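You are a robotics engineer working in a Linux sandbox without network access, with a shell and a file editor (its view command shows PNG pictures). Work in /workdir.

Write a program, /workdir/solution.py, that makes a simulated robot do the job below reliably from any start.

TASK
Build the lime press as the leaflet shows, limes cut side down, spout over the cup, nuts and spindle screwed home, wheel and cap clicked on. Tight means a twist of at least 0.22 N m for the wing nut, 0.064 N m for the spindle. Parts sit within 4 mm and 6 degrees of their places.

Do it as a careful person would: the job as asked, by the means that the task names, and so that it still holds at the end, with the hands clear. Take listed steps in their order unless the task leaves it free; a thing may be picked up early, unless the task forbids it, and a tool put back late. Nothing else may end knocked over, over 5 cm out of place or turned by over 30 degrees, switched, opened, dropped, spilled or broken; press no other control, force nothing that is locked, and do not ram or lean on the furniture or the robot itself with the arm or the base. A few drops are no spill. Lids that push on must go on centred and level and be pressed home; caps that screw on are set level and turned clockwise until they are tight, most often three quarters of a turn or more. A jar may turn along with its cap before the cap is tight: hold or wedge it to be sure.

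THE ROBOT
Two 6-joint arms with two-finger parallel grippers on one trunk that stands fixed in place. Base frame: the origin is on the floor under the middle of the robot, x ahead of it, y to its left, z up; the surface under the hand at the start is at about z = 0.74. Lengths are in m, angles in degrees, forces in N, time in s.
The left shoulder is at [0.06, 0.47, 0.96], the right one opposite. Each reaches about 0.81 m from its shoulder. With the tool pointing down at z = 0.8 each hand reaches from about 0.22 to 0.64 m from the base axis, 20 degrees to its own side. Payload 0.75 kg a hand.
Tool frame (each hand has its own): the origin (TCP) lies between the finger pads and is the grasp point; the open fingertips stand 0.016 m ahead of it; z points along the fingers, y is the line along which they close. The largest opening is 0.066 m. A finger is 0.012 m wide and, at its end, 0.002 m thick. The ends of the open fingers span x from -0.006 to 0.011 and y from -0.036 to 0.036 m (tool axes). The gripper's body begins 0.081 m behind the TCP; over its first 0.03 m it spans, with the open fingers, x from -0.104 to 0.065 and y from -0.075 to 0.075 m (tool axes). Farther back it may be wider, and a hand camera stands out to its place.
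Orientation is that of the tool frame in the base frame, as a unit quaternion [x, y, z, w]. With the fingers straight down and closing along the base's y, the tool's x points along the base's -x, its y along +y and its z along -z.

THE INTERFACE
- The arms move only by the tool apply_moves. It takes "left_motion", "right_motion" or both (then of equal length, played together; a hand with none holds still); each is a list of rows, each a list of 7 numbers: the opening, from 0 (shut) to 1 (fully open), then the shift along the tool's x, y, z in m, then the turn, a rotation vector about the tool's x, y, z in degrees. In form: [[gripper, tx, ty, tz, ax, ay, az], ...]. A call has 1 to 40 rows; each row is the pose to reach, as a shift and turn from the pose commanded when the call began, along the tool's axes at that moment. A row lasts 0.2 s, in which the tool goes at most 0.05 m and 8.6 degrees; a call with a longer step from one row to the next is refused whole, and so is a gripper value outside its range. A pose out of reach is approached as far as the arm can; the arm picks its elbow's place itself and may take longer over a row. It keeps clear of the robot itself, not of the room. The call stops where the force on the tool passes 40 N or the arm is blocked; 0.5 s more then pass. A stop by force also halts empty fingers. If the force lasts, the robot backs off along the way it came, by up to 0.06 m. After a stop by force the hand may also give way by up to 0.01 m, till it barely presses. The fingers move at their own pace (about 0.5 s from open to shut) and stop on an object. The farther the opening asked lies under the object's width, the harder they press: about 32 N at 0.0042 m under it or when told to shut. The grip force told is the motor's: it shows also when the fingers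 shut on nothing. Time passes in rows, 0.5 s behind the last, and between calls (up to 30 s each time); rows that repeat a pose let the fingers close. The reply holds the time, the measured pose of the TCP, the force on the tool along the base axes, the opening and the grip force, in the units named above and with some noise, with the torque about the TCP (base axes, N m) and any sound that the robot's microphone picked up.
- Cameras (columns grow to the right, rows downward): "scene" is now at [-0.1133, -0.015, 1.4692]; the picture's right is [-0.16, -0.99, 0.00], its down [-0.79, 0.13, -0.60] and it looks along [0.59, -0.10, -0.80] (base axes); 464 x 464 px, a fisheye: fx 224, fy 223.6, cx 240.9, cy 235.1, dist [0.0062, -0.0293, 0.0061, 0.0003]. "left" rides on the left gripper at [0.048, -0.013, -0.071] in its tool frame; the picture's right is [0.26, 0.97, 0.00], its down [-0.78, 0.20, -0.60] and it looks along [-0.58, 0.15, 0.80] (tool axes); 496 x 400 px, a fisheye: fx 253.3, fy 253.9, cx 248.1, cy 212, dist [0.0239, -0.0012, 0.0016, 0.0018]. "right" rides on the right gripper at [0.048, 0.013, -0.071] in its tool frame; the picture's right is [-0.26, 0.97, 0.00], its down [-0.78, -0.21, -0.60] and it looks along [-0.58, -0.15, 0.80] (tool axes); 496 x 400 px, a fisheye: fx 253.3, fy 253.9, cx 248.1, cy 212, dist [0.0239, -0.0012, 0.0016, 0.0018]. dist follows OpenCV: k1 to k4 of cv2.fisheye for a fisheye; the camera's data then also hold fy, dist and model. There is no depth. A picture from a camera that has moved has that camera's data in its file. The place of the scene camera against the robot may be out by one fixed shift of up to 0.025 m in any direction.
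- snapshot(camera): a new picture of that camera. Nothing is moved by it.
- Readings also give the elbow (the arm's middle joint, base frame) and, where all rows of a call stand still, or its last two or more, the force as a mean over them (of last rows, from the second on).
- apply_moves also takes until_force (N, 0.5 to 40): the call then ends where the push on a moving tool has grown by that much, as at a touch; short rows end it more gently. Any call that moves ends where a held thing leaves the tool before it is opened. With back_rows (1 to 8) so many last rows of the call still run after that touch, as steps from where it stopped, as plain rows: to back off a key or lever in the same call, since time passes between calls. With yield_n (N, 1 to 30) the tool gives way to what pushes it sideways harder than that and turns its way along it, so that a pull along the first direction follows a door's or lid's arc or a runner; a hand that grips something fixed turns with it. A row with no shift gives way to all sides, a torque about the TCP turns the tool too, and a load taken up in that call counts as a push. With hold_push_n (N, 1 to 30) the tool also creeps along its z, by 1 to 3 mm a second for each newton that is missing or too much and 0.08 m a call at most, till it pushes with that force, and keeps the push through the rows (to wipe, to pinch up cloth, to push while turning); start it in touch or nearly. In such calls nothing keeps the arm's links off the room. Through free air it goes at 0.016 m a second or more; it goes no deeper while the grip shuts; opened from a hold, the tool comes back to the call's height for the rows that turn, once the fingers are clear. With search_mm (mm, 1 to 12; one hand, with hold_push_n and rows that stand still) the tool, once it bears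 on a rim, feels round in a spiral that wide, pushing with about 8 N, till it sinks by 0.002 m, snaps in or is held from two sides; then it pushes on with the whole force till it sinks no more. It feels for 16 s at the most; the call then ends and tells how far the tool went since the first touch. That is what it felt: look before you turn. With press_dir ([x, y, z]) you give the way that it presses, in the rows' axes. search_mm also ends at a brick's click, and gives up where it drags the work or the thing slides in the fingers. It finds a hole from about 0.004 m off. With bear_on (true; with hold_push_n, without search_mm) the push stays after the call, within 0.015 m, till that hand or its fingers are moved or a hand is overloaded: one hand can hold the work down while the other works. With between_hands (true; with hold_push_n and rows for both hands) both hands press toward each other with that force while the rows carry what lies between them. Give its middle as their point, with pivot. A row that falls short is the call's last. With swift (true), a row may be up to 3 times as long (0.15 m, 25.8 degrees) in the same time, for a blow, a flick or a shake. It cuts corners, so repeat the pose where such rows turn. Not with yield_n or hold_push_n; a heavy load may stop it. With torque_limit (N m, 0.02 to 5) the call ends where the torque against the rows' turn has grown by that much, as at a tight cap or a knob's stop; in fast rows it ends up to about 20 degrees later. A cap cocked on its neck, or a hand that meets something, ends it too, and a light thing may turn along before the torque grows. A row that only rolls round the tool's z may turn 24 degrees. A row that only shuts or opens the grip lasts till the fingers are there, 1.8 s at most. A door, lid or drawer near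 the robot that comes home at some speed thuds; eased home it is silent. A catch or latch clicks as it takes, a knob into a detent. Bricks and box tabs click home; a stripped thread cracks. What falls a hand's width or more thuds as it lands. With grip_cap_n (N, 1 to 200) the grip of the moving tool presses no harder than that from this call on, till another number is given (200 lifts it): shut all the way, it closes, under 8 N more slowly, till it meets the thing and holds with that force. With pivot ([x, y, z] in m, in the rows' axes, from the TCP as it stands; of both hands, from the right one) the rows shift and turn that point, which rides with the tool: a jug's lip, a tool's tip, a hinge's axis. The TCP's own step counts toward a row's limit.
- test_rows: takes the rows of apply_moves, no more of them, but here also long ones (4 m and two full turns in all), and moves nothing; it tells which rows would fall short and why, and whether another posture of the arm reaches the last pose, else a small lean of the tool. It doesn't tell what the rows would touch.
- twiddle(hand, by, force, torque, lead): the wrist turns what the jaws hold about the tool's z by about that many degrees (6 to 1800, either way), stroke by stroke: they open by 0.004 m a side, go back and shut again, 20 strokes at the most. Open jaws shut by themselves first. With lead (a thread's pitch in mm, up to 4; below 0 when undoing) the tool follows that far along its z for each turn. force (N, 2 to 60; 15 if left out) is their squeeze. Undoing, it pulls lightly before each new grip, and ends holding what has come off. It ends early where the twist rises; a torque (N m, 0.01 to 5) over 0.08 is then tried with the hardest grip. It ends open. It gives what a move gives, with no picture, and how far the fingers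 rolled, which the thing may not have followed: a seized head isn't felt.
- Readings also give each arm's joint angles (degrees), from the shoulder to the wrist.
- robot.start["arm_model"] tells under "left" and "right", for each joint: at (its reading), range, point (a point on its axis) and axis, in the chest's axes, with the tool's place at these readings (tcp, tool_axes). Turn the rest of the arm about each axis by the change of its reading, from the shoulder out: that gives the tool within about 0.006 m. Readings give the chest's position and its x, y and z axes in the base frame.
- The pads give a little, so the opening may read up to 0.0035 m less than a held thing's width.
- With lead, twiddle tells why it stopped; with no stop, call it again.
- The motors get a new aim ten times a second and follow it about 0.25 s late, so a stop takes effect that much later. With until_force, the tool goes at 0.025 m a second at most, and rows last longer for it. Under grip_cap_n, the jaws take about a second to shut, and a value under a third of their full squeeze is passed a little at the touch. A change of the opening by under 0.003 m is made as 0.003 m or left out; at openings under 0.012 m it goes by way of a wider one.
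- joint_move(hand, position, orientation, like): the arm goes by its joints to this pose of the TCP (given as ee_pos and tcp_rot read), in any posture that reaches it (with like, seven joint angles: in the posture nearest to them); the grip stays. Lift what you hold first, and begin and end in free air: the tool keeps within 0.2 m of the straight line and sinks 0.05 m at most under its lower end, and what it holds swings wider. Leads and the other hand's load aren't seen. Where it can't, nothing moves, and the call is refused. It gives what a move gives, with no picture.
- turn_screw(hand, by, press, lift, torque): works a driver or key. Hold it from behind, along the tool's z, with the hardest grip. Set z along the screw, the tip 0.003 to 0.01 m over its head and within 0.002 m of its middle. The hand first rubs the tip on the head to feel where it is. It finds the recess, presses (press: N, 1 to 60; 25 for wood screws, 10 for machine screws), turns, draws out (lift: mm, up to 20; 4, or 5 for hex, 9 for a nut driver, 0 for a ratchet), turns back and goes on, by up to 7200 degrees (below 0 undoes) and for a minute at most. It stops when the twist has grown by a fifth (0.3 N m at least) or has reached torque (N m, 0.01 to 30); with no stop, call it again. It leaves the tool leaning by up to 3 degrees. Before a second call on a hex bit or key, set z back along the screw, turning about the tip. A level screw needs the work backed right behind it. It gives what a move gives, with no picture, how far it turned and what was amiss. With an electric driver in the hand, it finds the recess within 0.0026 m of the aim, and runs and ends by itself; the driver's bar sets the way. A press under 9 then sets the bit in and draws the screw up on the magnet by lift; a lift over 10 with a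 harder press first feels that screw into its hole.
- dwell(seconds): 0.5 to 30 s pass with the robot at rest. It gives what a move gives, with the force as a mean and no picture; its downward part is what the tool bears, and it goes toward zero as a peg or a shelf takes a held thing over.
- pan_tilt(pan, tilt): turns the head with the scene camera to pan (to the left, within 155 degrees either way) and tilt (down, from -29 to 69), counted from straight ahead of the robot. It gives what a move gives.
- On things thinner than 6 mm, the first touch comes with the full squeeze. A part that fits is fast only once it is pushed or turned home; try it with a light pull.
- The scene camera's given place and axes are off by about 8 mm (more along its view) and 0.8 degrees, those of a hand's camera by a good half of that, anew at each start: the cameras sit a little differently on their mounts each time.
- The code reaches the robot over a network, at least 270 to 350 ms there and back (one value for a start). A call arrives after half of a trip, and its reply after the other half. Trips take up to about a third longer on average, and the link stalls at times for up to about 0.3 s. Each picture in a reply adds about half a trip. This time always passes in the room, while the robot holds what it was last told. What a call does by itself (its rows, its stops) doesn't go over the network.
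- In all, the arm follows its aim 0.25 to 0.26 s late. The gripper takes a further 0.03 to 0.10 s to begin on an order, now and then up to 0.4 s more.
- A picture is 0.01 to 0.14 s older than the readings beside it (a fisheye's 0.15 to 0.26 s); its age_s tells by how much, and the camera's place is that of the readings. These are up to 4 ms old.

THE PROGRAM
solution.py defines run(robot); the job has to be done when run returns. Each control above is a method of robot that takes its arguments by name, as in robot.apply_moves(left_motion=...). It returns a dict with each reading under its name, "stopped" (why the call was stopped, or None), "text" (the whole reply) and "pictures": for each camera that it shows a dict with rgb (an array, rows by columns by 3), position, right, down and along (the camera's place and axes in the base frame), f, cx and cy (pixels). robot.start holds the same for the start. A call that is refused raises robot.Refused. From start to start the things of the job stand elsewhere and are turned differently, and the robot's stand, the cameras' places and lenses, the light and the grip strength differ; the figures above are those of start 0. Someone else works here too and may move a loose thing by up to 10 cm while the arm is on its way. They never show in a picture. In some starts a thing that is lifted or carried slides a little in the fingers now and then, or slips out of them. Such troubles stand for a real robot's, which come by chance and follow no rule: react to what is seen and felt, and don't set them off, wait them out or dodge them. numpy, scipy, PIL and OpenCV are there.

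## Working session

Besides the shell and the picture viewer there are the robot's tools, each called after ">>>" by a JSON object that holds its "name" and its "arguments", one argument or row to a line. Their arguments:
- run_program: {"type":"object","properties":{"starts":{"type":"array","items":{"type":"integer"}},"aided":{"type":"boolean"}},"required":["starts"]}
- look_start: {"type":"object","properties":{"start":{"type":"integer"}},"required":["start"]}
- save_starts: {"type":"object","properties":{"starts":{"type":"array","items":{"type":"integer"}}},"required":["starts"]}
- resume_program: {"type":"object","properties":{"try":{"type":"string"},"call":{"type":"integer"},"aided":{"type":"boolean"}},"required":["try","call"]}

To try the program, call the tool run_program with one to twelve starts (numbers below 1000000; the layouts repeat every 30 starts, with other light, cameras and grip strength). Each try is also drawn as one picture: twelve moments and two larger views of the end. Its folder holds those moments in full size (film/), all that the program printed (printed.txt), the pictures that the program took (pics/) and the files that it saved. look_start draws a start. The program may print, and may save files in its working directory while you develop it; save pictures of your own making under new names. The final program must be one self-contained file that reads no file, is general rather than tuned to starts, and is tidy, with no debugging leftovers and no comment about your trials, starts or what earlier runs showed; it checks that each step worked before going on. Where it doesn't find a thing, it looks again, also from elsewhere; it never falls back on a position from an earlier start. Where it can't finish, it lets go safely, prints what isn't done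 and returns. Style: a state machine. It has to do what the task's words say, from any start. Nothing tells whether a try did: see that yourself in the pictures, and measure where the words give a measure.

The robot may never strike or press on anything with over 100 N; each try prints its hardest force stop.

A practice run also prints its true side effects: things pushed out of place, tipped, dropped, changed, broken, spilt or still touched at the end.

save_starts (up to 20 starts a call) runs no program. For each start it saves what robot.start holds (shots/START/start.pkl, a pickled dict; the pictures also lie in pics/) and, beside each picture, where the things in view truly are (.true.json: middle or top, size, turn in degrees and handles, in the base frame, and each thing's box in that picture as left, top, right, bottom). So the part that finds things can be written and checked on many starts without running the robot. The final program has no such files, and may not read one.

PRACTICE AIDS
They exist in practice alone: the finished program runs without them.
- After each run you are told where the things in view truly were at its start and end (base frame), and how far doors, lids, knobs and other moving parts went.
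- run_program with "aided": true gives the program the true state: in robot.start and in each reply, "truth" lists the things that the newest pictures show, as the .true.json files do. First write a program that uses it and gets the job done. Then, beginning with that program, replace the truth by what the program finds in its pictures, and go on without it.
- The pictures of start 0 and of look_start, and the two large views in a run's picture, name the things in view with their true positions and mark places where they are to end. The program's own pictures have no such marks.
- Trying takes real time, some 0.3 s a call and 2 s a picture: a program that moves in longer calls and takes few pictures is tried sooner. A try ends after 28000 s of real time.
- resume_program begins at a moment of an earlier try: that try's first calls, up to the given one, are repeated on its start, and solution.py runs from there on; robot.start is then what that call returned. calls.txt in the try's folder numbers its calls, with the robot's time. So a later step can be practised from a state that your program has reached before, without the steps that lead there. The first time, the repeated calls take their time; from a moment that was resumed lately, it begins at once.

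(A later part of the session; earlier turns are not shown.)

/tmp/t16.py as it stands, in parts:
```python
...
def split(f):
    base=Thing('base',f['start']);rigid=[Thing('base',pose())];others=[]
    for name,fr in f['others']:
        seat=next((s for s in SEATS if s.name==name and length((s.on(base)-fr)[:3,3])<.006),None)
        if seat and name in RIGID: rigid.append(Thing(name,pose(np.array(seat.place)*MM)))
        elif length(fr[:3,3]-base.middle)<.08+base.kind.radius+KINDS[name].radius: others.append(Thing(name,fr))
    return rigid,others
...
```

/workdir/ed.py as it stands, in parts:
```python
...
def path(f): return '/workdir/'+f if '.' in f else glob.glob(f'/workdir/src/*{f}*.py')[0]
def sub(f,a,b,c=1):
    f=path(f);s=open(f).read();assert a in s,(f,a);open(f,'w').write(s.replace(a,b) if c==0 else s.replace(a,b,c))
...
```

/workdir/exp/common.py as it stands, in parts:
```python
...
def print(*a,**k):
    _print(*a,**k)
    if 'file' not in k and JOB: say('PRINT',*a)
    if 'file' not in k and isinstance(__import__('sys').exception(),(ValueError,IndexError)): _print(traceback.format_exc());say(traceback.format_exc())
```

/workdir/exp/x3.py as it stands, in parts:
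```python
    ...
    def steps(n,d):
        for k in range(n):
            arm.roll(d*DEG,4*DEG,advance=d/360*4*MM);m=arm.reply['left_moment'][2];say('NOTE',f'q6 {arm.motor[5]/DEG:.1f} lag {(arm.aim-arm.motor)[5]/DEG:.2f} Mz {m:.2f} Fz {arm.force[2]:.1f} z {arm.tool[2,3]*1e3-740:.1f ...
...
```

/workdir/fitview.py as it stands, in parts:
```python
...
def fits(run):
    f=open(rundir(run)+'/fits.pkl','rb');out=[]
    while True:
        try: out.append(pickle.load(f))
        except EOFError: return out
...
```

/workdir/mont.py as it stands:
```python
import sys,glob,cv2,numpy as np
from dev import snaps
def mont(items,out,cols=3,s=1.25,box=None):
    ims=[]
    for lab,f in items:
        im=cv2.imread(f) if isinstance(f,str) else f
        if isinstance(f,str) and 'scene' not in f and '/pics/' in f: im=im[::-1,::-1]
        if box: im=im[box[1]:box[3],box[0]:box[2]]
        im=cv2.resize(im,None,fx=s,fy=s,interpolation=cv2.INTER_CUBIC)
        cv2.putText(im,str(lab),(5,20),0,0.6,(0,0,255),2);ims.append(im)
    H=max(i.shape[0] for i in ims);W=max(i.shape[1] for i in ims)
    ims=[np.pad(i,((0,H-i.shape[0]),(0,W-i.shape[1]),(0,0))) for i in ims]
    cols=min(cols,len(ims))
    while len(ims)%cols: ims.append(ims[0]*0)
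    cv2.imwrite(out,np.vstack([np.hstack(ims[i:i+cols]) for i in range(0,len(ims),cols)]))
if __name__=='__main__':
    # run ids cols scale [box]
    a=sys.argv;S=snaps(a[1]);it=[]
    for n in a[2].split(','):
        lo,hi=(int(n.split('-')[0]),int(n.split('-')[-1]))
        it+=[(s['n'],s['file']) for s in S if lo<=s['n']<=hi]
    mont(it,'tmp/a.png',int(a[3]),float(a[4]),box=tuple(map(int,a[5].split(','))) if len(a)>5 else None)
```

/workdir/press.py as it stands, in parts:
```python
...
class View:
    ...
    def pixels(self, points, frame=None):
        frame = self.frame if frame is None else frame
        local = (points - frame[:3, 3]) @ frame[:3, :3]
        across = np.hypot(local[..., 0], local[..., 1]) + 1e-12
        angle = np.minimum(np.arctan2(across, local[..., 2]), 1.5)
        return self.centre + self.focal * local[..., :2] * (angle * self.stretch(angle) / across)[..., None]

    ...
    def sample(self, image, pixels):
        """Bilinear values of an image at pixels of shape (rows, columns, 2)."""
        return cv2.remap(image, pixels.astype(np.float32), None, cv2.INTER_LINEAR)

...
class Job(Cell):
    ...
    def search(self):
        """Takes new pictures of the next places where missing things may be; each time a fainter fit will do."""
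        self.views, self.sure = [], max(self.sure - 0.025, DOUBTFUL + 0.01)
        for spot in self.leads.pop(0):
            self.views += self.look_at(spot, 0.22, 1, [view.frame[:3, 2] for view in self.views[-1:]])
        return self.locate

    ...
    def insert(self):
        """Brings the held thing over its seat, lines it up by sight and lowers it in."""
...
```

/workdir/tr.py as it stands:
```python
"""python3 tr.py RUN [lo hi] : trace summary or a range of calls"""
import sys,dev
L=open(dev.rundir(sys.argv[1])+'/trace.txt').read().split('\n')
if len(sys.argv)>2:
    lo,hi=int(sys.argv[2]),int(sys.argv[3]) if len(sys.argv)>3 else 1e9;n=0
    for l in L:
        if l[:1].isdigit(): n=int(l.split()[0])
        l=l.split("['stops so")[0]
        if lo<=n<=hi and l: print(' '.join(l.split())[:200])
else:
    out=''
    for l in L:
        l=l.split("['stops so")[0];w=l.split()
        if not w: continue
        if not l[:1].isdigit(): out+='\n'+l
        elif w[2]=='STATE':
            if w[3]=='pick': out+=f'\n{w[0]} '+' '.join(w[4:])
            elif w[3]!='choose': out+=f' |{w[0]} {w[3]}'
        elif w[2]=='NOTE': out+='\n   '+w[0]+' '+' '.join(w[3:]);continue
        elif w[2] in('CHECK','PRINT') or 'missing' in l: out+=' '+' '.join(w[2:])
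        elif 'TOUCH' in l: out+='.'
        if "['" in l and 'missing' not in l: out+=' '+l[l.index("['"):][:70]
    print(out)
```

```bash
cd /workdir; python3 - <<'E'
import dev,pickle,glob
print([f for f in glob.glob('runs/048_start86/*') if 'ck_' not in f])
E
grep -n "^ *108[5-8]" runs/048_start86/calls.txt | cut -c1-200; python3 tr.py 048.84 836 846 | cut -c1-170;  python3 tr.py 048.84 891 905 | cut -c1-170; python3 mont.py 048.84 838-841,898-900,951-956 3 1.0
```

```text
['runs/048_start86/film', 'runs/048_start86/calls.txt', 'runs/048_start86/solution.py', 'runs/048_start86/fits.pkl', 'runs/048_start86/trace.txt', 'runs/048_start86/printed.txt', 'runs/048_start86/pics', 'runs/048_start86/log.pkl', 'runs/048_start86/film.png']
1085:1085 2522.1 s apply_moves
1086:1086 2523.9 s apply_moves
1087:1087 2525.2 s apply_moves
1088:1088 2526.6 s apply_moves
836 2085s/1753 fit base [834, 836] 0.51 [-1.2 0.8 0.3] [-0.2 0.2 -0.1] 0.6s
836 2085s/1753 fit ring [834, 836] 0.50 [-0.6 0.2 0.6] [ 0.1 0.1 -0.1] 0.1s
836 2085s/1753 fit plate [834, 836] 0.47 [-0.5 0.1 0.6] [ 0.1 0. -0.1] 0.1s
836 2085s/1753 CENTRE ring[-0.1 0.4 0.1] plate[-0.3 0.6 0.8] sieve[ 0.3 0.2 -0.4]
836 2085s/1753 STATE choose
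836 2085s/1757 STATE pick right spindle stage w28 lean90
837 2093s/1759 l 15 [ 300. 400. 1030.] err [ 0.7 -0.9 -4.4] [ 0.1 -0.5 0. ] F [ 5.3 -1.7 0.7] op66.0
838 2099s/1761 r 21 [ 586.4 -282.3 808.9] err [-0.6 0.4 0.4] [-0. 0.2 -0. ] F [-0.5 -0.3 3.1] op65.6
839 2099s/1762 fit spindle [839] 0.23 [-3. -4.5 0.3] [ 0. 3.2 -1.9] 0.1s
840 2102s/1763 r 4 [ 610.4 -308.4 793.9] err [0.1 1.6 1.3] [ 0. -0.2 -0.1] F [-5.5 -0.6 1.9] op34.7
841 2102s/1764 fit spindle [839, 841] 0.19 [-0.1 -0.2 0.6] [-0.1 -2.4 -0.9] 0.1s
841 2102s/1764 PRINT pick: the spindle isn't where it should be
841 2102s/1764 STATE recover right spindle stage w28 lean90
842 2104s/1765 r 4 [ 609.3 -306.9 823. ] err [ 1.2 -1.2 5.4] [-0.3 0.6 -0.1] F [ 1.6 0.2 -5.1] op34.7
842 2104s/1765 STATE choose
842 2104s/1765 STATE search
843 2108s/1766 r 9 [ 583.2 -317.3 875.8] err [-1.4 2.5 2.9] [ 0.1 0.1 -0.3] F [17.2 5.8 -1.8] op65.6
845 2113s/1768 r 14 [ 606.3 -345.5 868.8] err [-0.2 0.5 -0.2] [-0.1 0.1 0. ] F [-5.1 -1.1 0.9] op65.6
846 2113s/1769 STATE locate
891 2273s/1864 STATE locate
892 2288s/1877 l 21 [ 300. 400. 1030.] err [-0.7 0.1 -0.8] [-0. -0.2 0.1] F [ 6.6 -0.7 2. ] op66.0
893 2293s/1879 r 19 [ 589. -314. 843.2] err [-0.8 0.1 1.5] [-0. 0.1 0.3] F [-2.7 -1.6 2.1] op65.6
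895 2299s/1882 r 20 [ 610.2 -345.9 831.4] err [-0.4 0.5 1.2] [-0. 0.1 -0. ] F [ 3.4 -0.1 2.8] op65.6
896 2299s/1884 [('rack', np.float64(0.27)), ('spindle', np.float64(0.22))] missing []
896 2299s/1884 STATE choose
896 2299s/1887 STATE pick right spindle stage w28 lean70
897 2307s/1889 r 11 [ 586.5 -283.2 809.9] err [-0.3 1.7 1.7] [-0.3 0. -0.3] F [1.8 0.6 3. ] op65.6
898 2307s/1891 fit spindle [898] 0.19 [ 1.2 -3. -0.7] [ 2.4 -1.8 6.5] 0.1s
899 2310s/1891 r 4 [ 604.6 -305.8 794.9] err [ 1.8 -1.1 2.3] [-0.1 0.2 0.5] F [-6.1 -1.1 2.7] op41.8
900 2310s/1893 fit spindle [898, 900] 0.14 [1.9 1. 0.5] [-1.7 1.4 -4.8] 0.1s
900 2310s/1893 PRINT pick: the spindle isn't where it should be
900 2310s/1893 STATE recover right spindle stage w28 lean70
901 2313s/1894 r 4 [ 604. -306.8 822. ] err [ 2.1 -1. 4.7] [-0.2 0.5 0.1] F [ 1.2 0.7 -5.7] op41.8
901 2313s/1894 STATE choose
901 2313s/1894 STATE search
902 2317s/1896 r 14 [ 592. -299.5 875.8] err [0.3 1. 0. ] [ 0.1 -0.1 0.2] F [-4.2 -2.2 0.2] op65.6
904 2322s/1899 r 14 [ 591.5 -335.9 868.8] err [-0.1 -0.4 1. ] [-0.2 0.1 0.2] F [ 2.4 -0.1 3.6] op65.6
905 2322s/1900 STATE locate
```

View /workdir/tmp/a.png

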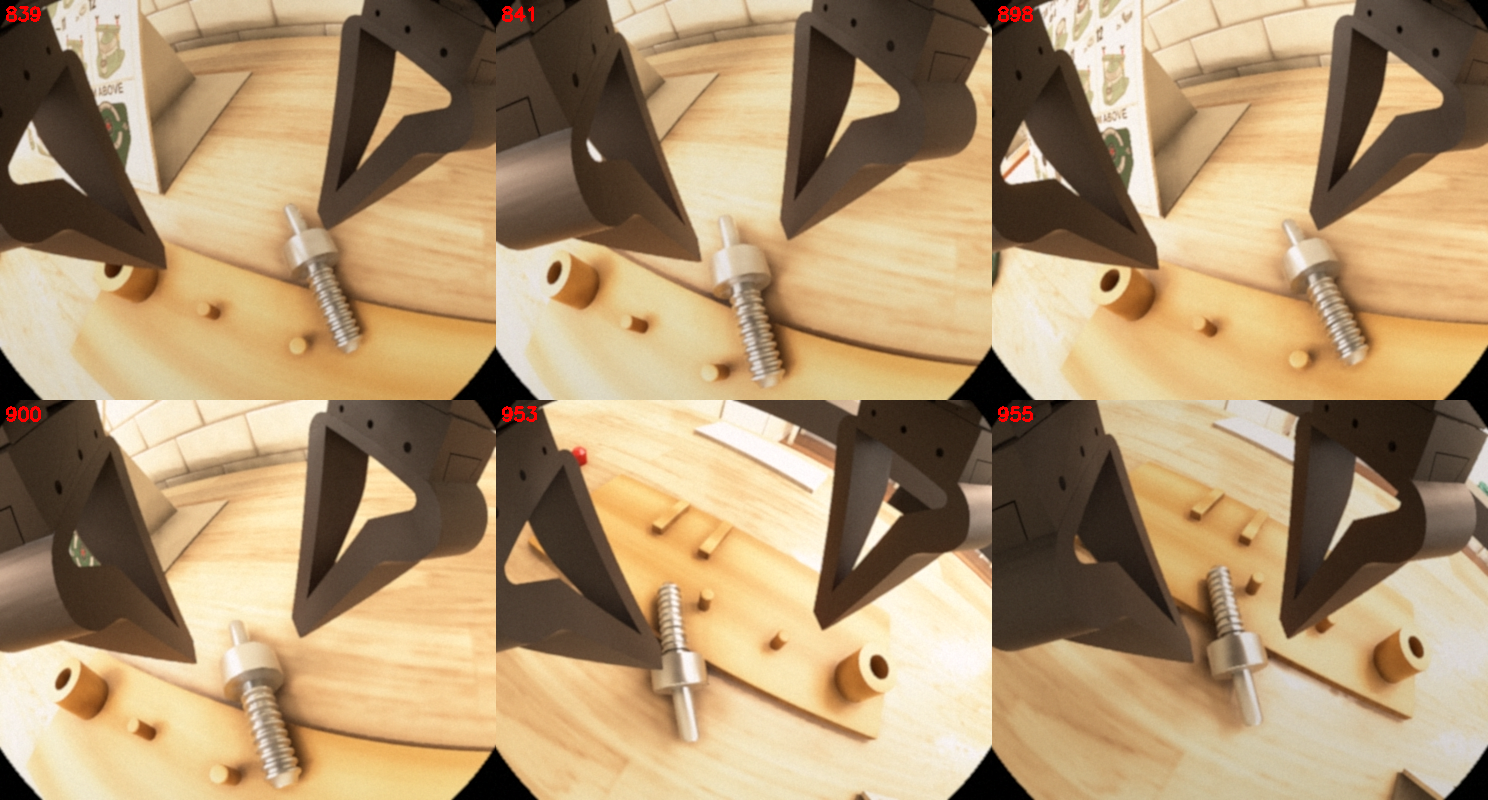

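```bash
cd /workdir; cat src/40_fit.py; cat src/15_shapes.py; python3 fitview.py 048.84 841,900,955 spindle 0.14
```

```text
# ---------------------------------------------------------------- fitting shapes to pictures

def neighbours(thing, others):
    return [other for other in others if other is not thing
            and length(other.middle - thing.middle) < 0.08 + thing.kind.radius + other.kind.radius]


def hidden_by(things, eye, points):
    hidden = np.zeros(len(points), bool)
    for thing in things:
        back = inverse(thing.frame)
        hidden |= thing.kind.hides(carry(back, eye), carry(back, points))
    return hidden


class Group:
    """Things that move together, as one shape in the frame of the first."""

    def __init__(self, things):
        self.middle, self.small = things[0].kind.middle, False
        self.parts = [Thing(thing.name, inverse(things[0].frame) @ thing.frame) for thing in things]

    def placed(self, frame):
        return [Thing(part.name, frame @ part.frame) for part in self.parts]

    def outline(self, eye):
        outlines = [(part.frame, *part.kind.outline(carry(inverse(part.frame), eye))) for part in self.parts]
        return (np.concatenate([carry(frame, points) for frame, points, _ in outlines]),
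                np.concatenate([steps @ frame[:3, :3].T for frame, _, steps in outlines]))

    def hides(self, eye, points):
        return hidden_by(self.parts, eye, points)


def seen_edges(shape, frame, view, blockers=(), most=260):
    """Where a placed shape's edges show: their points, pixels and normals in the picture."""
    eye = carry(inverse(frame), view.eye)
    local, steps = shape.outline(eye)
    points = carry(frame, local)
    pixels = view.pixels(points)
    along = view.pixels(carry(frame, local + 0.1 * steps)) - pixels
    run = np.cumsum(10 * length(along) * view.shows(pixels))
    kept = np.diff(np.floor(run / max(1.5, run.max(initial=0) / most / 1.3)), prepend=0) > 0
    kept[kept] = ~shape.hides(eye, local[kept])
    kept[kept] = ~hidden_by([*blockers, *view.load], view.eye, points[kept])
    return points[kept], pixels[kept], unit(along[kept])[:, ::-1] * [-1, 1]


class Probe:
    """The edges that views should show of a placed shape, and how they shift with a small move of it."""

    def __init__(self, shape, frame, views, blockers, most=260):
        self.frame, self.pivot, self.scans, slopes = frame, carry(frame, shape.middle), [], [np.zeros((0, 6))]
        for view in views:
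            points, pixels, normals = seen_edges(shape, frame, view, blockers, most)
            if len(points):
                shift = ((view.pixels(points + 1e-4 * np.eye(3)[:, None]) - pixels) * normals).sum(-1).T / 1e-4
                slopes.append(np.hstack([shift, np.cross(points - self.pivot, shift)]))
                self.scans.append((view, pixels, normals))
        self.slope = np.concatenate(slopes)

    def strength(self, offsets):
        return np.concatenate([view.edge_strength(pixels, normals, offsets) for view, pixels, normals in self.scans])

    def moved(self, step):
        return pose(self.pivot) @ twist(step) @ pose(-self.pivot) @ self.frame

    def best_move(self, spread, tries=1200):
        """Of many random moves within a spread (6 x n), the one that puts the most edges on edges, and its merit."""
        draws = np.random.default_rng(0).uniform(-1, 1, (spread.shape[1], tries))
        draws[:, 0] = 0
        shifts = (self.slope @ spread).astype(np.float32) @ draws.astype(np.float32)
        reach = float(np.clip(np.percentile(np.abs(shifts[:, :50]).max(1), 90), 2, 60))
        strength = self.strength(np.linspace(-reach, reach, 2 * int(reach) + 21)).astype(np.float32)
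        count = strength.shape[1]
        strength = cv2.GaussianBlur(strength, (0, 1), count / 30) - cv2.GaussianBlur(strength, (0, 1), count / 8)
        index = np.clip((shifts / reach + 1) * (count - 1) / 2 + 0.5, 0, count - 1).astype(np.int32)
        merit = np.take_along_axis(strength, index, 1).sum(0) / (len(index) + 15)
        return spread @ draws[:, merit.argmax()], merit.max()

    def refined(self, spread, gone):
        """The move onto the nearest edges and their agreement with it; gone is the move made so far."""
        offsets = np.arange(-3, 3.01, 0.2)
        strength = self.strength(offsets)
        peaks = np.where((strength >= np.roll(strength, 1, 1)) & (strength > np.roll(strength, -1, 1)), strength, 0)
        peaks[:, [0, -1]] = 0
        slope, x = self.slope @ spread, np.zeros(spread.shape[1])
        made = np.linalg.lstsq(spread, gone, rcond=None)[0]
        for window in (1.5, 1.2, 1.0, 0.8, 0.7, 0.7):
            votes = peaks * np.exp(-0.5 * ((offsets - (slope @ x)[:, None]) / window) ** 2)
            weighted = slope.T * votes.max(1) ** 2
            doubt = 2 + 0.08 * (votes.max(1) ** 2).sum()
            x = np.linalg.solve(weighted @ slope + doubt * np.eye(len(x)),
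                                weighted @ offsets[votes.argmax(1)] - doubt * made)
        return spread @ x, votes.max(1)

    def weakest(self, agreement):
        """What the agreement would add up to if all edges did as badly as those of the worst direction."""
        total, directions = 0, turn(Z, np.arange(0, 180, 15) * DEG)[:, :2, 0].T
        for _, _, normals in self.scans:
            weights, own, agreement = (normals @ directions) ** 4, agreement[:len(normals)], agreement[len(normals):]
            total += len(own) * (own @ weights / (weights.sum(0) + 1e-9)).min()
        return total


def freedom(shift, lift, tilt, spin):
    """How far a thing may be from where it is thought: sideways and up in mm, tilted and spun in degrees."""
    return np.diag([shift * MM, shift * MM, lift * MM, tilt * DEG, tilt * DEG, spin * DEG])


def fit_pose(shape, frame, views, spread, blockers=(), search=(1, 0.4, 0.15)):
    """Moves a placed shape, within a spread, onto the views' edges; gives its frame and a score from 0 to 1.
    A small steel part has no telling colour, so its edges have to agree all round."""
    gone = np.zeros(6)
    for share in (*search, None, None):
        probe = Probe(shape, frame, views, blockers, 260 if share is None else 120)
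        if len(probe.slope) < 12:
            return frame, 0.0
        if share is None:
            step, agreement = probe.refined(spread, gone)
        else:
            step, _ = probe.best_move(spread * share)
        frame, gone = probe.moved(step), gone + step
    most = 1.5 * probe.weakest(agreement) if shape.small and shape.colour == "steel" else np.inf
    return frame, min(agreement.sum(), most) / (len(agreement) + 15)


# ---------------------------------------------------------------- shapes

def lathe(profile, at=(0, 0, 0)):
    """Rings of a turned body; the profile (radius, height in mm) runs out along the foot and then up."""
    radius, height = np.array(profile, float).T
    sides = 24 if radius.max() < 10 else 32 if radius.max() < 30 else 56
    angles = np.arange(sides) * 2 * np.pi / sides
    rings = np.stack(np.broadcast_arrays(radius[:, None] * np.cos(angles), radius[:, None] * np.sin(angles),
                                         height[:, None]), -1)
    return (rings + at) * MM


def tube(inner, outer, low, high, at=(0, 0, 0)):
    return lathe([(inner, low), (outer, low), (outer, high), (inner, high), (inner, low)], at)


def open_tube(inner, outer, low, high, gap):
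    """A tube with a gap of twice this many degrees, which faces along x."""
    section = np.array([(inner, 0, low), (inner, 0, high), (outer, 0, high), (outer, 0, low)], float)
    rings = section @ turn(Z, -np.linspace(gap, 360 - gap, 54) * DEG)
    return np.concatenate([[0 * section + rings[0].mean(0)], rings, [0 * section + rings[-1].mean(0)]]) * MM


def slab(outline, low, high, axes=np.eye(3)):
    """Rings of a convex outline (mm, anticlockwise) drawn out from low to high."""
    outline = np.array(outline, float)
    middle = np.tile(outline.mean(0), (len(outline), 1))
    rings = [np.column_stack([ring, np.full(len(ring), z)])
             for ring, z in ((middle, low), (outline, low), (outline, high), (middle, high))]
    return np.array(rings) @ axes.T * MM


def block(xs, ys, zs):
    return slab([(xs[0], ys[0]), (xs[1], ys[0]), (xs[1], ys[1]), (xs[0], ys[1])], *zs)


def rounded(corners, radius):
    """An anticlockwise convex outline with its corners rounded."""
    corners, outline = np.array(corners, float), []
    for before, corner, after in zip(np.roll(corners, 1, 0), corners, np.roll(corners, -1, 0)):
        first = bearing(corner - before) - np.pi / 2
        sweep = wrap(bearing(after - corner) - bearing(corner - before))
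        spokes = np.array([(np.cos(a), np.sin(a)) for a in first + np.linspace(0, sweep, 7)])
        outline += list(corner + radius * (spokes - spokes[3] / np.cos(sweep / 2)))
    return outline


class Shape:
    """A solid made of lofts: triangles that block the sight, edges to match and points to keep clear of."""

    def __init__(self, *lofts, spacing=1.5 * MM):
        triangles, edges = [], []
        for rings in lofts:
            onward = np.roll(rings, -1, 1)
            normal = unit(np.cross(onward[1:] - rings[:-1], rings[1:] - onward[:-1]))
            triangles += [np.stack([rings[:-1], onward[:-1], onward[1:]], -2),
                          np.stack([rings[:-1], onward[1:], rings[1:]], -2)]
            below = normal[-1:] if np.allclose(rings[0], rings[-1]) else normal[:1]
            edges += [np.stack([rings[:-1], onward[:-1], np.concatenate([below, normal[:-1]]), normal], -2),
                      np.stack([rings[:-1], rings[1:], np.roll(normal, 1, 1), normal], -2)]
        triangles = np.concatenate([t.reshape(-1, 3, 3) for t in triangles])
        area = length(np.cross(triangles[:, 1] - triangles[:, 0], triangles[:, 2] - triangles[:, 0]))
        self.triangles = triangles[area > 1e-10]
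        self.corners = np.unique(self.triangles.reshape(-1, 3).round(5), axis=0)
        self.middle = (self.corners.min(0) + self.corners.max(0)) / 2 * Z
        self.radius = length(self.corners - self.middle).max()
        self.sample_edges(np.concatenate([e.reshape(-1, 4, 3) for e in edges]), spacing)
        self.spacing = max(2 * spacing, 3 * MM)
        self.sample_surface(self.spacing)

    def sample_edges(self, edges, spacing):
        edges = edges[(length(edges[:, 1] - edges[:, 0]) > 1e-5) & ((edges[:, 2] * edges[:, 3]).sum(1) < 0.9999)]
        span = length(edges[:, 1] - edges[:, 0])
        counts = np.ceil(span / spacing).astype(int)
        share = np.concatenate([(np.arange(count) + 0.5) / count for count in counts])[:, None]
        start, end, self.left_normal, self.right_normal = np.repeat(edges, counts, 0).transpose(1, 0, 2)
        self.edge_points = start + share * (end - start)
        self.edge_steps = (end - start) / np.repeat(counts, counts)[:, None]
        self.crease = (self.left_normal * self.right_normal).sum(1) < np.cos(35 * DEG)

    def sample_surface(self, spacing):
        a, b, c = self.triangles.transpose(1, 0, 2)
        normal = np.cross(b - a, c - a)
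        area = length(normal) / 2
        count = int(6 * area.sum() / spacing ** 2) + 50
        random = np.random.default_rng(0)
        chosen = random.choice(len(area), count, p=area / area.sum())
        points = np.einsum("nk,nkj->nj", random.dirichlet(np.ones(3), count), self.triangles[chosen])
        kept = np.unique(np.floor(points / spacing).astype(int), axis=0, return_index=True)[1]
        self.points, self.normals = points[kept], unit(normal[chosen][kept])

    def outline(self, eye):
        """Points and steps along the creases and limbs that face an eye given in the shape's frame."""
        sight = eye - self.edge_points
        left, right = (sight * self.left_normal).sum(1) > 0, (sight * self.right_normal).sum(1) > 0
        shown = (left != right) | (self.crease & left)
        return self.edge_points[shown], self.edge_steps[shown]

    def hides(self, eye, points, slack=1.0 * MM):
        """Which points lie behind the shape as seen from the eye, all in the shape's frame."""
        rays, toward = points - eye, self.middle - eye
        hidden = np.zeros(len(points), bool)
        near = length(np.cross(unit(rays), toward)) < self.radius
        near &= length(rays) > length(toward) - self.radius
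        if near.any():
            corners = self.triangles - eye
            planes = np.cross(corners, np.roll(corners, -1, 1))
            volume = (planes[:, 0] * corners[:, 2]).sum(1)
            planes = (planes[volume < -1e-14] / volume[volume < -1e-14, None, None]).astype(np.float32)
            u, v, w = (rays[near].astype(np.float32) @ planes[:, k].T for k in range(3))
            ahead = u + v + w > 1 + slack / length(rays[near])[:, None]
            hidden[near] = ((np.minimum(np.minimum(u, v), w) >= 0) & ahead).any(1)
        return hidden
```

View /workdir/tmp/a.png

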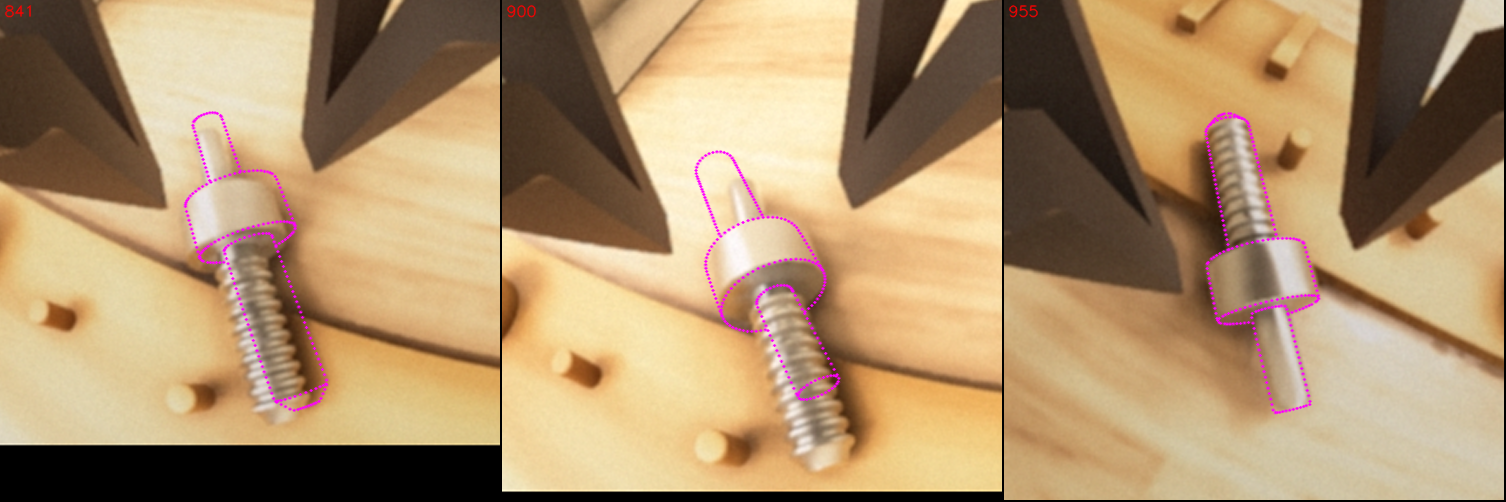

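```bash
cd /workdir; cat src/20_view.py; cat fitview.py; cat > /tmp/t34.py <<'E'
import glob,re,collections,numpy as np
D=collections.defaultdict(list)
for f in sorted(glob.glob('/workdir/runs/04[5-8]_*/trace.txt')):
    for l in open(f):
        m=re.search(r'fit (HELD )?(\w+) \[([\d, ]+)\] ([\d.]+)',l)
        if m: D[(m[2],bool(m[1]),min(2,len(m[3].split(','))))].append(float(m[4]))
for k in sorted(D):
    v=np.array(D[k]);print(k,len(v),np.percentile(v,[2,10,50]).round(2),(v<.23).sum())
E
python3 /tmp/t34.py
```

```text
# ---------------------------------------------------------------- pictures

def given_camera(picture):
    axes = np.column_stack([picture["right"], picture["down"], picture["along"]])
    return pose(picture["position"], Rotation.from_matrix(axes).as_matrix())


def above(value, limit, width):
    """A soft step from 0 to 1."""
    return np.clip(0.5 + (value - limit) / width, 0, 1)


def tints(image, window):
    """How well each pixel fits each colour, in per cent; the window spans the surroundings, in pixels."""
    image = np.clip(image, 0, 255).astype(np.uint8)
    red, green, blue = np.log(image + np.float32(8)).transpose(2, 0, 1)
    usual = np.log(cv2.medianBlur(image, window | 1) + np.float32(8)).transpose(2, 0, 1)
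    warm, yellow, dark = red - green, green - blue, usual[0] - red
    unlike = np.maximum(above(dark, 0.14, 0.16), above(usual[0] - usual[2] - red + blue, 0.14, 0.16))
    greenish, dull = above(-warm, 0.08, 0.15), above(0.17, np.abs(warm - 0.13), 0.1) * above(-yellow, -0.45, 0.2)
    fits = {"green": greenish * above(-yellow, -0.85, 0.3), "lime": greenish * above(yellow, 0.8, 0.3),
            "red": above(warm, 0.7, 0.3), "brass": above(warm, 0.03, 0.1) * above(yellow, 0.95, 0.4),
            "black": dull * above(dark, 0.6, 0.5), "steel": dull * unlike,
            "wood": above(warm, 0.14, 0.1) * above(yellow, 0.48, 0.2),
            "white": above(-yellow, -0.1, 0.1) * above(red, 5.2, 0.3),
            "paper": above(-warm, -0.1, 0.08) * above(-yellow, -0.3, 0.15) * (1 - greenish)}
    return {colour: (100 * fit + 0.5).astype(np.uint8) for colour, fit in fits.items()}


def edge_tensor(image):
    """The colour gradient's structure tensor (xx, xy, yy), scaled by the brightness around."""
    image = cv2.GaussianBlur(image.astype(np.float32), (0, 0), 0.6)
    scale = 1 / (cv2.GaussianBlur(image.mean(2), (0, 0), 4) + 60)
    across, down = (cv2.Scharr(image, -1, *order) / 32 * scale[..., None] for order in ((1, 0), (0, 1)))
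    return np.stack([(across * across).mean(2), (across * down).mean(2), (down * down).mean(2)], -1)


class View:
    """A fisheye picture with the pose of its camera."""

    def __init__(self, picture, arm=None):
        self.rgb = np.asarray(picture["rgb"], np.uint8)
        self.focal = np.array([picture["f"], picture["fy"]])
        self.centre = np.array([picture["cx"], picture["cy"]])
        self.dist = np.array(picture["dist"])
        self.arm, self.frame, self.load = arm, given_camera(picture), []
        if arm:
            self.motor, self.opening = arm.motor.copy(), arm.opening
            self.locate()

    def locate(self):
        self.tool = self.arm.tool_at(self.arm.true_angles(self.motor))
        self.frame = self.tool @ self.arm.mount

    @property
    def eye(self):
        return self.frame[:3, 3]

    def stretch(self, angle):
        square, k = angle * angle, self.dist
        return 1 + square * (k[0] + square * (k[1] + square * (k[2] + square * k[3])))

    def pixels(self, points, frame=None):
        frame = self.frame if frame is None else frame
        local = (points - frame[:3, 3]) @ frame[:3, :3]
        across = np.hypot(local[..., 0], local[..., 1]) + 1e-12
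        angle = np.minimum(np.arctan2(across, local[..., 2]), 1.5)
        return self.centre + self.focal * local[..., :2] * (angle * self.stretch(angle) / across)[..., None]

    def local_rays(self, pixels):
        flat = (pixels - self.centre) / self.focal
        bent = angle = length(flat)
        for _ in range(5):
            angle = bent / self.stretch(angle)
        return np.concatenate([unit(flat) * np.sin(angle)[..., None], np.cos(angle)[..., None]], -1)

    def on_level(self, pixels, height):
        rays = self.local_rays(np.asarray(pixels, float)) @ self.frame[:3, :3].T
        return self.eye + rays * (height - self.eye[2]) / np.minimum(rays[..., 2:], -1e-3)

    def sample(self, image, pixels):
        """Bilinear values of an image at pixels of shape (rows, columns, 2)."""
        return cv2.remap(image, pixels.astype(np.float32), None, cv2.INTER_LINEAR)

    @cached_property
    def gradients(self):
        return edge_tensor(self.rgb)

    @cached_property
    def tints(self):
        return tints(self.rgb, 71)

    def edge_strength(self, pixels, normals, offsets):
        """From 0 to 1, how plain an edge runs across each normal at each offset along it."""
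        scan = pixels[:, None] + normals[:, None] * offsets[:, None]
        xx, xy, yy = cv2.split(cv2.remap(self.gradients, scan.astype(np.float32), None, cv2.INTER_CUBIC))
        nx, ny = normals.T[..., None]
        across = np.maximum(nx * nx * xx + 2 * nx * ny * xy + ny * ny * yy, 0)
        strength = np.maximum(np.sqrt(across) - np.sqrt(np.maximum(xx + yy - across, 0)), 0)
        return strength / (strength + 0.03)

    def shows(self, pixels):
        columns, rows = np.clip(np.round(pixels), 0, np.array(self.clear_mask.shape[::-1]) - 1).astype(int).T
        return self.clear_mask[rows, columns] > 0

    @cached_property
    def clear_mask(self):
        """Where neither the lens's rim nor a finger is."""
        rows, columns = self.rgb.shape[:2]
        mask = np.zeros((rows, columns), np.uint8)
        cv2.circle(mask, tuple(np.round(self.centre).astype(int).tolist()), int(self.focal[0] * 1.06), 1, -1)
        mask[:2] = mask[-2:] = mask[:, :2] = mask[:, -2:] = 0
        if self.arm:
            cover = np.zeros_like(mask)
            for side, piece in itertools.product((1, -1), FINGER_PIECES):
                corners = on_finger(piece, side, self.opening)
                dense = np.concatenate([np.linspace(a, b, 6) for a, b in itertools.combinations(corners, 2)])
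                cv2.fillConvexPoly(cover, cv2.convexHull(self.pixels(dense, self.arm.mount).astype(np.int32)), 1)
            mask[cv2.dilate(cover, np.ones((5, 5), np.uint8)) > 0] = 0
        return mask


# Finger outlines in mm and tool axes, y counted from the fingertip's inner face.
FINGER_EDGES = [[(-1.27, -0.05, 16), (-25.21, 6.66, -50)],
                [(9.0, 0, 16), (-1.27, -0.05, 16)],
                [(8.38, 2.25, 16), (16.67, 19.92, -25)]]
FINGER_PIECES = [[(-1.3, 0, 16), (9, 0, 16), (8.4, 2.3, 16), (-1.3, 2.3, 16), (-29, 7.7, -60), (-29, 24, -60),
                  (21, 5.5, -40), (19.5, 26, -40)],
                 [(21, 5.5, -40), (19.5, 26, -40), (33, 7, -52), (33, 26, -52), (33, 7.5, -66), (33, 26, -66),
                  (-29, 7.7, -60), (-29, 26, -60), (0, 9, -90), (0, 26, -90)]]


def on_finger(points_mm, side, opening):
    return (np.array(points_mm) * MM + [0, opening / 2, 0]) * [1, side, 1]
"""python3 fitview.py RUN n1,n2,.. [name] [width_m] : pictures with fitted overlay (fit whose last view is n)"""
import sys,pickle,cv2,numpy as np,off,press as P
from dev import rundir,snaps
def fits(run):
    f=open(rundir(run)+'/fits.pkl','rb');out=[]
    while True:
        try: out.append(pickle.load(f))
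        except EOFError: return out
class A: pass
def view(run,rec,S=None):
    n,frame,tool,op,side,mount=rec;S=S or {s['n']:s for s in snaps(run)};s=S[n]
    pic=dict(s['c']);pic['rgb']=cv2.imread(s['file'])[...,::-1];v=P.View(pic);v.frame=frame;v.tool=tool;v.opening=op;a=A();a.mount=mount;a.side=side;v.arm=a;v.n=n;return v
if __name__=='__main__':
    import os;os.system('rm -f /workdir/tmp/a.png')
    run=sys.argv[1];F=fits(run);ims=[];name=sys.argv[3] if len(sys.argv)>3 else None;w=float(sys.argv[4]) if len(sys.argv)>4 else None
    plain=len(sys.argv)>5
    for n in map(int,sys.argv[2].split(',')):
        n=min({v[0] for f in F for v in f['views']},key=lambda k:abs(k-n))
        fs=[f for f in F if n in [v[0] for v in f['views']]];fs=[f for f in fs if f['views'][-1][0]==n] or fs
        last={}
        for f in fs: last[f['name'],f['held']]=f
        v=view(run,next(r for r in fs[0]['views'] if r[0]==n));items=[(P.KINDS[f['name']],f['frame']) for f in last.values()]
        c=[P.carry(f['frame'],P.KINDS[f['name']].middle) for f in last.values() if f['name']==name]
        ims.append(off.overlay(v,items,c[0] if c else None,w,size=500))
        if plain: ims.append(off.overlay(v,[],c[0] if c else None,w,size=500))
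    off.tile(ims,3 if not plain else 4)
('cap', True, 1) 115 [0.43 0.46 0.52] 0
('crossbar', True, 1) 161 [0.49 0.53 0.58] 0
('cup', True, 1) 158 [0.34 0.4  0.49] 1
('lime', True, 1) 389 [0.3  0.33 0.39] 0
('nut', True, 1) 353 [0.24 0.33 0.43] 5
('pan', True, 1) 223 [0.23 0.29 0.38] 2
('plate', True, 1) 166 [0.43 0.46 0.53] 0
('ring', True, 1) 109 [0.41 0.45 0.51] 0
('sieve', True, 1) 105 [0.46 0.49 0.55] 0
('sleeve', True, 1) 267 [0.45 0.54 0.61] 0
('spindle', True, 1) 138 [0.27 0.3  0.36] 1
('strainer', True, 1) 114 [0.37 0.4  0.43] 0
('washer', True, 1) 255 [0.35 0.39 0.47] 0
('wheel', True, 1) 123 [0.43 0.45 0.5 ] 0
```

```bash
cd /workdir; cat > /tmp/t34.py <<'E'
import sys; sys.path.insert(0,'/workdir')
import glob,re,collections,numpy as np,fitview as fv
D=collections.defaultdict(list)
for d in sorted(glob.glob('/workdir/runs/04[4-8]_*')):
    run=d.split('/')[-1].replace('_start','.')
    try: F=fv.fits(run)
    except Exception as e: continue
    for f in F:
        if not f['held']: D[(f['name'],min(2,len(f['views'])))].append((f['score'],run,f['views'][-1][0],f['frame'][2,2]))
print(F[0].keys())
for k in sorted(D):
    v=np.array([x[0] for x in D[k]]);print(k,len(v),np.percentile(v,[2,10,50]).round(2),(v<.23).sum())
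print([(round(s,2),r,n) for s,r,n,z in D['spindle',2] if abs(z)<.7 and s<.3])
print([(round(s,2),r,n) for s,r,n,z in D['spindle',1] if abs(z)<.7 and s<.25])
E
python3 /tmp/t34.py | sed 's/np.float64//g'; cat off.py | head -60
```

```text
dict_keys(['name', 'held', 'views', 'start', 'frame', 'score', 'spread', 'others'])
('base', 1) 1454 [0.01 0.35 0.45] 33
('base', 2) 1974 [0.32 0.4  0.48] 5
('cap', 1) 106 [0.43 0.45 0.5 ] 0
('cap', 2) 107 [0.45 0.47 0.53] 0
('crossbar', 1) 206 [0.42 0.48 0.58] 0
('crossbar', 2) 219 [0.44 0.5  0.57] 0
('cup', 1) 114 [0.08 0.31 0.39] 4
('cup', 2) 149 [0.07 0.32 0.45] 4
('lime', 1) 346 [0.4  0.46 0.53] 2
('lime', 2) 372 [0.38 0.42 0.51] 2
('nut', 1) 945 [0.22 0.33 0.42] 24
('nut', 2) 417 [0.19 0.31 0.39] 16
('pan', 1) 174 [0.25 0.3  0.39] 1
('pan', 2) 758 [0.27 0.31 0.39] 3
('plate', 1) 122 [0.46 0.52 0.57] 0
('plate', 2) 247 [0.34 0.38 0.51] 0
('ring', 1) 290 [0.45 0.5  0.56] 1
('ring', 2) 533 [0.42 0.48 0.55] 0
('sieve', 1) 53 [0.1  0.45 0.51] 2
('sieve', 2) 116 [0.41 0.46 0.54] 2
('sleeve', 1) 262 [0.45 0.5  0.56] 0
('sleeve', 2) 261 [0.39 0.45 0.55] 0
('spindle', 1) 275 [0.16 0.22 0.36] 35
('spindle', 2) 163 [0.2  0.26 0.37] 8
('strainer', 1) 76 [0.24 0.41 0.47] 2
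('strainer', 2) 111 [0.34 0.4  0.44] 2
('washer', 1) 249 [0.33 0.39 0.49] 0
('washer', 2) 252 [0.41 0.45 0.52] 0
('wheel', 1) 156 [0.39 0.45 0.54] 0
('wheel', 2) 150 [0.38 0.43 0.51] 1
[((0.28), '044.60', 880), ((0.27), '044.68', 890), ((0.27), '044.79', 858), ((0.24), '044.80', 94), ((0.28), '044.88', 1048), ((0.28), '044.88', 1064), ((0.26), '046.62', 861), ((0.3), '046.62', 884), ((0.24), '046.64', 943), ((0.27), '046.64', 962), ((0.28), '046.65', 949), ((0.29), '046.65', 967), ((0.3), '046.66', 947), ((0.24), '046.67', 826), ((0.28), '046.67', 845), ((0.24), '046.69', 896), ((0.29), '046.69', 914), ((0.23), '046.69', 930), ((0.28), '046.71', 863), ((0.27), '046.72', 1026), ((0.15), '046.74', 870), ((0.21), '046.74', 898), ((0.29), '047.109', 901), ((0.26), '047.110', 91), ((0.28), '047.73', 976), ((0.25), '047.73', 994), ((0.23), '047.75', 831), ((0.3), '047.81', 974), ((0.26), '047.82', 1179), ((0.25), '047.87', 847), ((0.3), '047.93', 929), ((0.27), '048.130', 918), ((0.29), '048.137', 867), ((0.29), '048.83', 831), ((0.19), '048.84', 841), ((0.14), '048.84', 900), ((0.29), '048.84', 972), ((0.26), '048.84', 990), ((0.28), '048.90', 827), ((0.26), '048.92', 957), ((0.23), '048.94', 860), ((0.26), '048.94', 877)]
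[((0.21), '044.76', 91), ((0.24), '044.78', 888), ((0.23), '044.79', 870), ((0.24), '044.80', 92), ((0.14), '044.80', 107), ((0.24), '044.88', 1046), ((0.21), '044.88', 1060), ((0.22), '046.61', 967), ((0.2), '046.61', 1022), ((0.18), '046.62', 859), ((0.2), '046.62', 873), ((0.23), '046.64', 957), ((0.22), '046.67', 824), ((0.23), '046.69', 894), ((0.24), '046.69', 928), ((0.18), '046.69', 942), ((0.23), '046.72', 1038), ((0.17), '046.74', 868), ((0.2), '046.74', 896), ((0.15), '047.106', 92), ((0.23), '047.109', 914), ((0.25), '047.110', 89), ((0.23), '047.110', 104), ((0.21), '047.75', 829), ((0.24), '047.75', 846), ((0.22), '047.82', 1193), ((0.22), '047.87', 845), ((0.24), '047.93', 102), ((0.22), '048.119', 893), ((0.21), '048.130', 932), ((0.19), '048.136', 100), ((0.22), '048.137', 865), ((0.23), '048.84', 839), ((0.19), '048.84', 898), ((0.2), '048.84', 967), ((0.21), '048.92', 955), ((0.18), '048.92', 969), ((0.21), '048.94', 858), ((0.21), '048.94', 872)]
"""offline replay helpers"""
import sys,pickle,glob,json,cv2,numpy as np
sys.path.insert(0,'/workdir')
import press as P
from dev import readlog,rundir,snaps
np.set_printoptions(precision=3,suppress=True,linewidth=170)
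class Fake:
    def __init__(s,run):
        s.dir=rundir(run);s.log=readlog(s.dir);s.start=s.log[0][3]
        for c,p in s.start['pictures'].items(): p['rgb']=cv2.imread(f'{s.dir}/pics/000_{c}.png')[...,::-1]
def load(run,arms=None,lo=0,hi=1e9):
    f=None if arms else Fake(run)
    arms=arms or [P.Arm(f,'left'),P.Arm(f,'right')];views=[]
    for s in snaps(run):
        if not lo<=s['n']<=hi: continue
        pic=dict(s['c']);pic['rgb']=cv2.imread(s['file'])[...,::-1]
        if s['cam']=='scene': v=P.View(pic)
        else:
            a=arms[s['cam']=='right'];a.take_reading(s['r']);v=P.View(pic,a)
        v.n=s['n'];views.append(v)
    return arms,views
def truth(start):
    out=[]
    for t in json.load(open(f'/workdir/shots/{start%30}/pics/000_scene.true.json')) if 0 else []: pass
    return out
import os
def calibrated(run,extra=None,hi=40):
    """arms and views of a survey run, calibration cached"""
    arms,views=load(run,hi=hi);f=f'/workdir/tmp/cal_{os.path.basename(rundir(run))}.pkl'
    if not os.path.exists(f):
        P.calibrate(arms,views);pickle.dump(([(a.offset,a.sag,a.mount) for a in arms],[v.frame for v in views]),open(f,'wb'))
    c,fr=pickle.load(open(f,'rb'))
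    for a,(o,s,m) in zip(arms,c): a.offset,a.sag,a.mount=o,s,m
    for v,k in zip(views,fr): v.locate();v.frame=k
    return arms,views
def rect(v,o,ex,ey,w,h,s):
    """picture laid on the plane through o (centre), ex to the right, ey up; w,h in mm; s px/mm"""
    gx=(np.arange(int(w*s))+.5)/s-w/2;gy=h/2-(np.arange(int(h*s))+.5)/s
    pts=np.array(o)+(gx[None,:,None]*np.array(ex)+gy[:,None,None]*np.array(ey))*1e-3
    return cv2.remap(np.ascontiguousarray(v.rgb[...,::-1]),v.pixels(pts).astype(np.float32),None,cv2.INTER_CUBIC)
def tile(ims,cols,out='/workdir/tmp/a.png'):
    H=max(i.shape[0] for i in ims);W=max(i.shape[1] for i in ims)
    ims=[np.pad(i,((0,H-i.shape[0]+2),(0,W-i.shape[1]+2),(0,0))) for i in ims];cols=min(cols,len(ims))
    while len(ims)%cols: ims.append(ims[0]*0)
    cv2.imwrite(out,np.vstack([np.hstack(ims[i:i+cols]) for i in range(0,len(ims),cols)]))
def label(im,t): cv2.putText(im,str(t),(4,16),0,0.5,(0,0,255),1,cv2.LINE_AA);return im
def things(start):
    seen={}
    for f in glob.glob(f'/workdir/shots/{start%30}/pics/*.true.json'):
        for t in json.load(open(f))['things']: seen[(t['name'],tuple(t['centre']))]=t
    return list(seen.values())
def tri(pairs):
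    A=np.zeros((3,3));b=np.zeros(3)
    for v,uv in pairs:
        r=v.frame[:3,:3]@v.local_rays(np.array(uv,float));M=np.eye(3)-np.outer(r,r);A+=M;b+=M@v.eye
    return np.linalg.solve(A,b)
def overlay(v,items,c=None,w=None,size=420,blockers=()):
    """crop about c (w metres wide) with the edges of items=[(shape,frame)]"""
    im=np.ascontiguousarray(v.rgb[...,::-1])
    if c is None: u0=np.array([248,200.]);half=248
```

```bash
cd /workdir; python3 - <<'E'
from ed import *
sub('20_view','''    def shows(self, pixels):''','''    def ridge_ends(self, pixels, normals, offsets):
        """From 0 to 1, how plainly ridges that come along each normal end at each offset, as at a thread's side."""
        steps, (nx, ny) = np.arange(offsets[0] - 8, offsets[-1] + 8.5), normals.T[..., None, None]
        scan = (pixels[:, None, None] + normals[:, None, None] * steps[:, None]
                + (normals[:, ::-1] * [-1, 1])[:, None, None] * np.arange(-4, 5)[:, None, None])
        xx, xy, yy = np.moveaxis(self.sample(self.gradients, scan.reshape(len(scan), -1, 2)).reshape(
            *scan.shape[:3], 3), -1, 0)
        along = np.maximum(ny * ny * xx - 2 * nx * ny * xy + nx * nx * yy, 0)
        ridges = np.sqrt(along).mean(1)
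        ridges = ridges / (ridges + RIDGE[0])
        fall = -gaussian_filter1d(ridges, RIDGE[1], order=1)
        return np.clip(RIDGE[2] * CubicSpline(steps, fall, axis=1)(offsets - RIDGE[3]), 0, 1)

    def shows(self, pixels):''')
E
sed -n 1,25p src/00_head.py; grep -n "edge_strength\|\.scans\|seen_edges" src/*.py exp/*.py dev.py off.py | cut -c1-170
```

```text
"""Builds the lime screw press with two arms and their hand cameras."""
import itertools
from collections import Counter
from dataclasses import dataclass, field, replace
from functools import cached_property, lru_cache, partial

import cv2
import numpy as np
from scipy.optimize import linear_sum_assignment
from scipy.spatial.transform import Rotation

MM = 0.001
DEG = np.pi / 180
TABLE = 0.74
X, Y, Z = np.eye(3)


class Failed(Exception):
    """A step did not work out."""


class Blocked(Failed):
    """An arm did not get where it was sent."""

    def __init__(self, arm, why="has met something"):
src/20_view.py:95:    def edge_strength(self, pixels, normals, offsets):
src/40_fit.py:37:def seen_edges(shape, frame, view, blockers=(), most=260):
src/40_fit.py:55:        self.frame, self.pivot, self.scans, slopes = frame, carry(frame, shape.middle), [], [np.zeros((0, 6))]
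src/40_fit.py:57:            points, pixels, normals = seen_edges(shape, frame, view, blockers, most)
src/40_fit.py:61:                self.scans.append((view, pixels, normals))
src/40_fit.py:65:        return np.concatenate([view.edge_strength(pixels, normals, offsets) for view, pixels, normals in self.scans])
src/40_fit.py:102:        for _, _, normals in self.scans:
src/50_find.py:135:    scores = np.array([probe.strength(np.arange(-1.5, 2)).max(1).sum() / (len(probe.slope) + 30) if probe.scans else 0
off.py:65:        _,px,_=P.seen_edges(sh,f,v,list(blockers)+[P.Thing(next(n for n,k in P.KINDS.items() if k is it[0]),it[1]) for j,it in enumerate(items) if j!=i],400)
```

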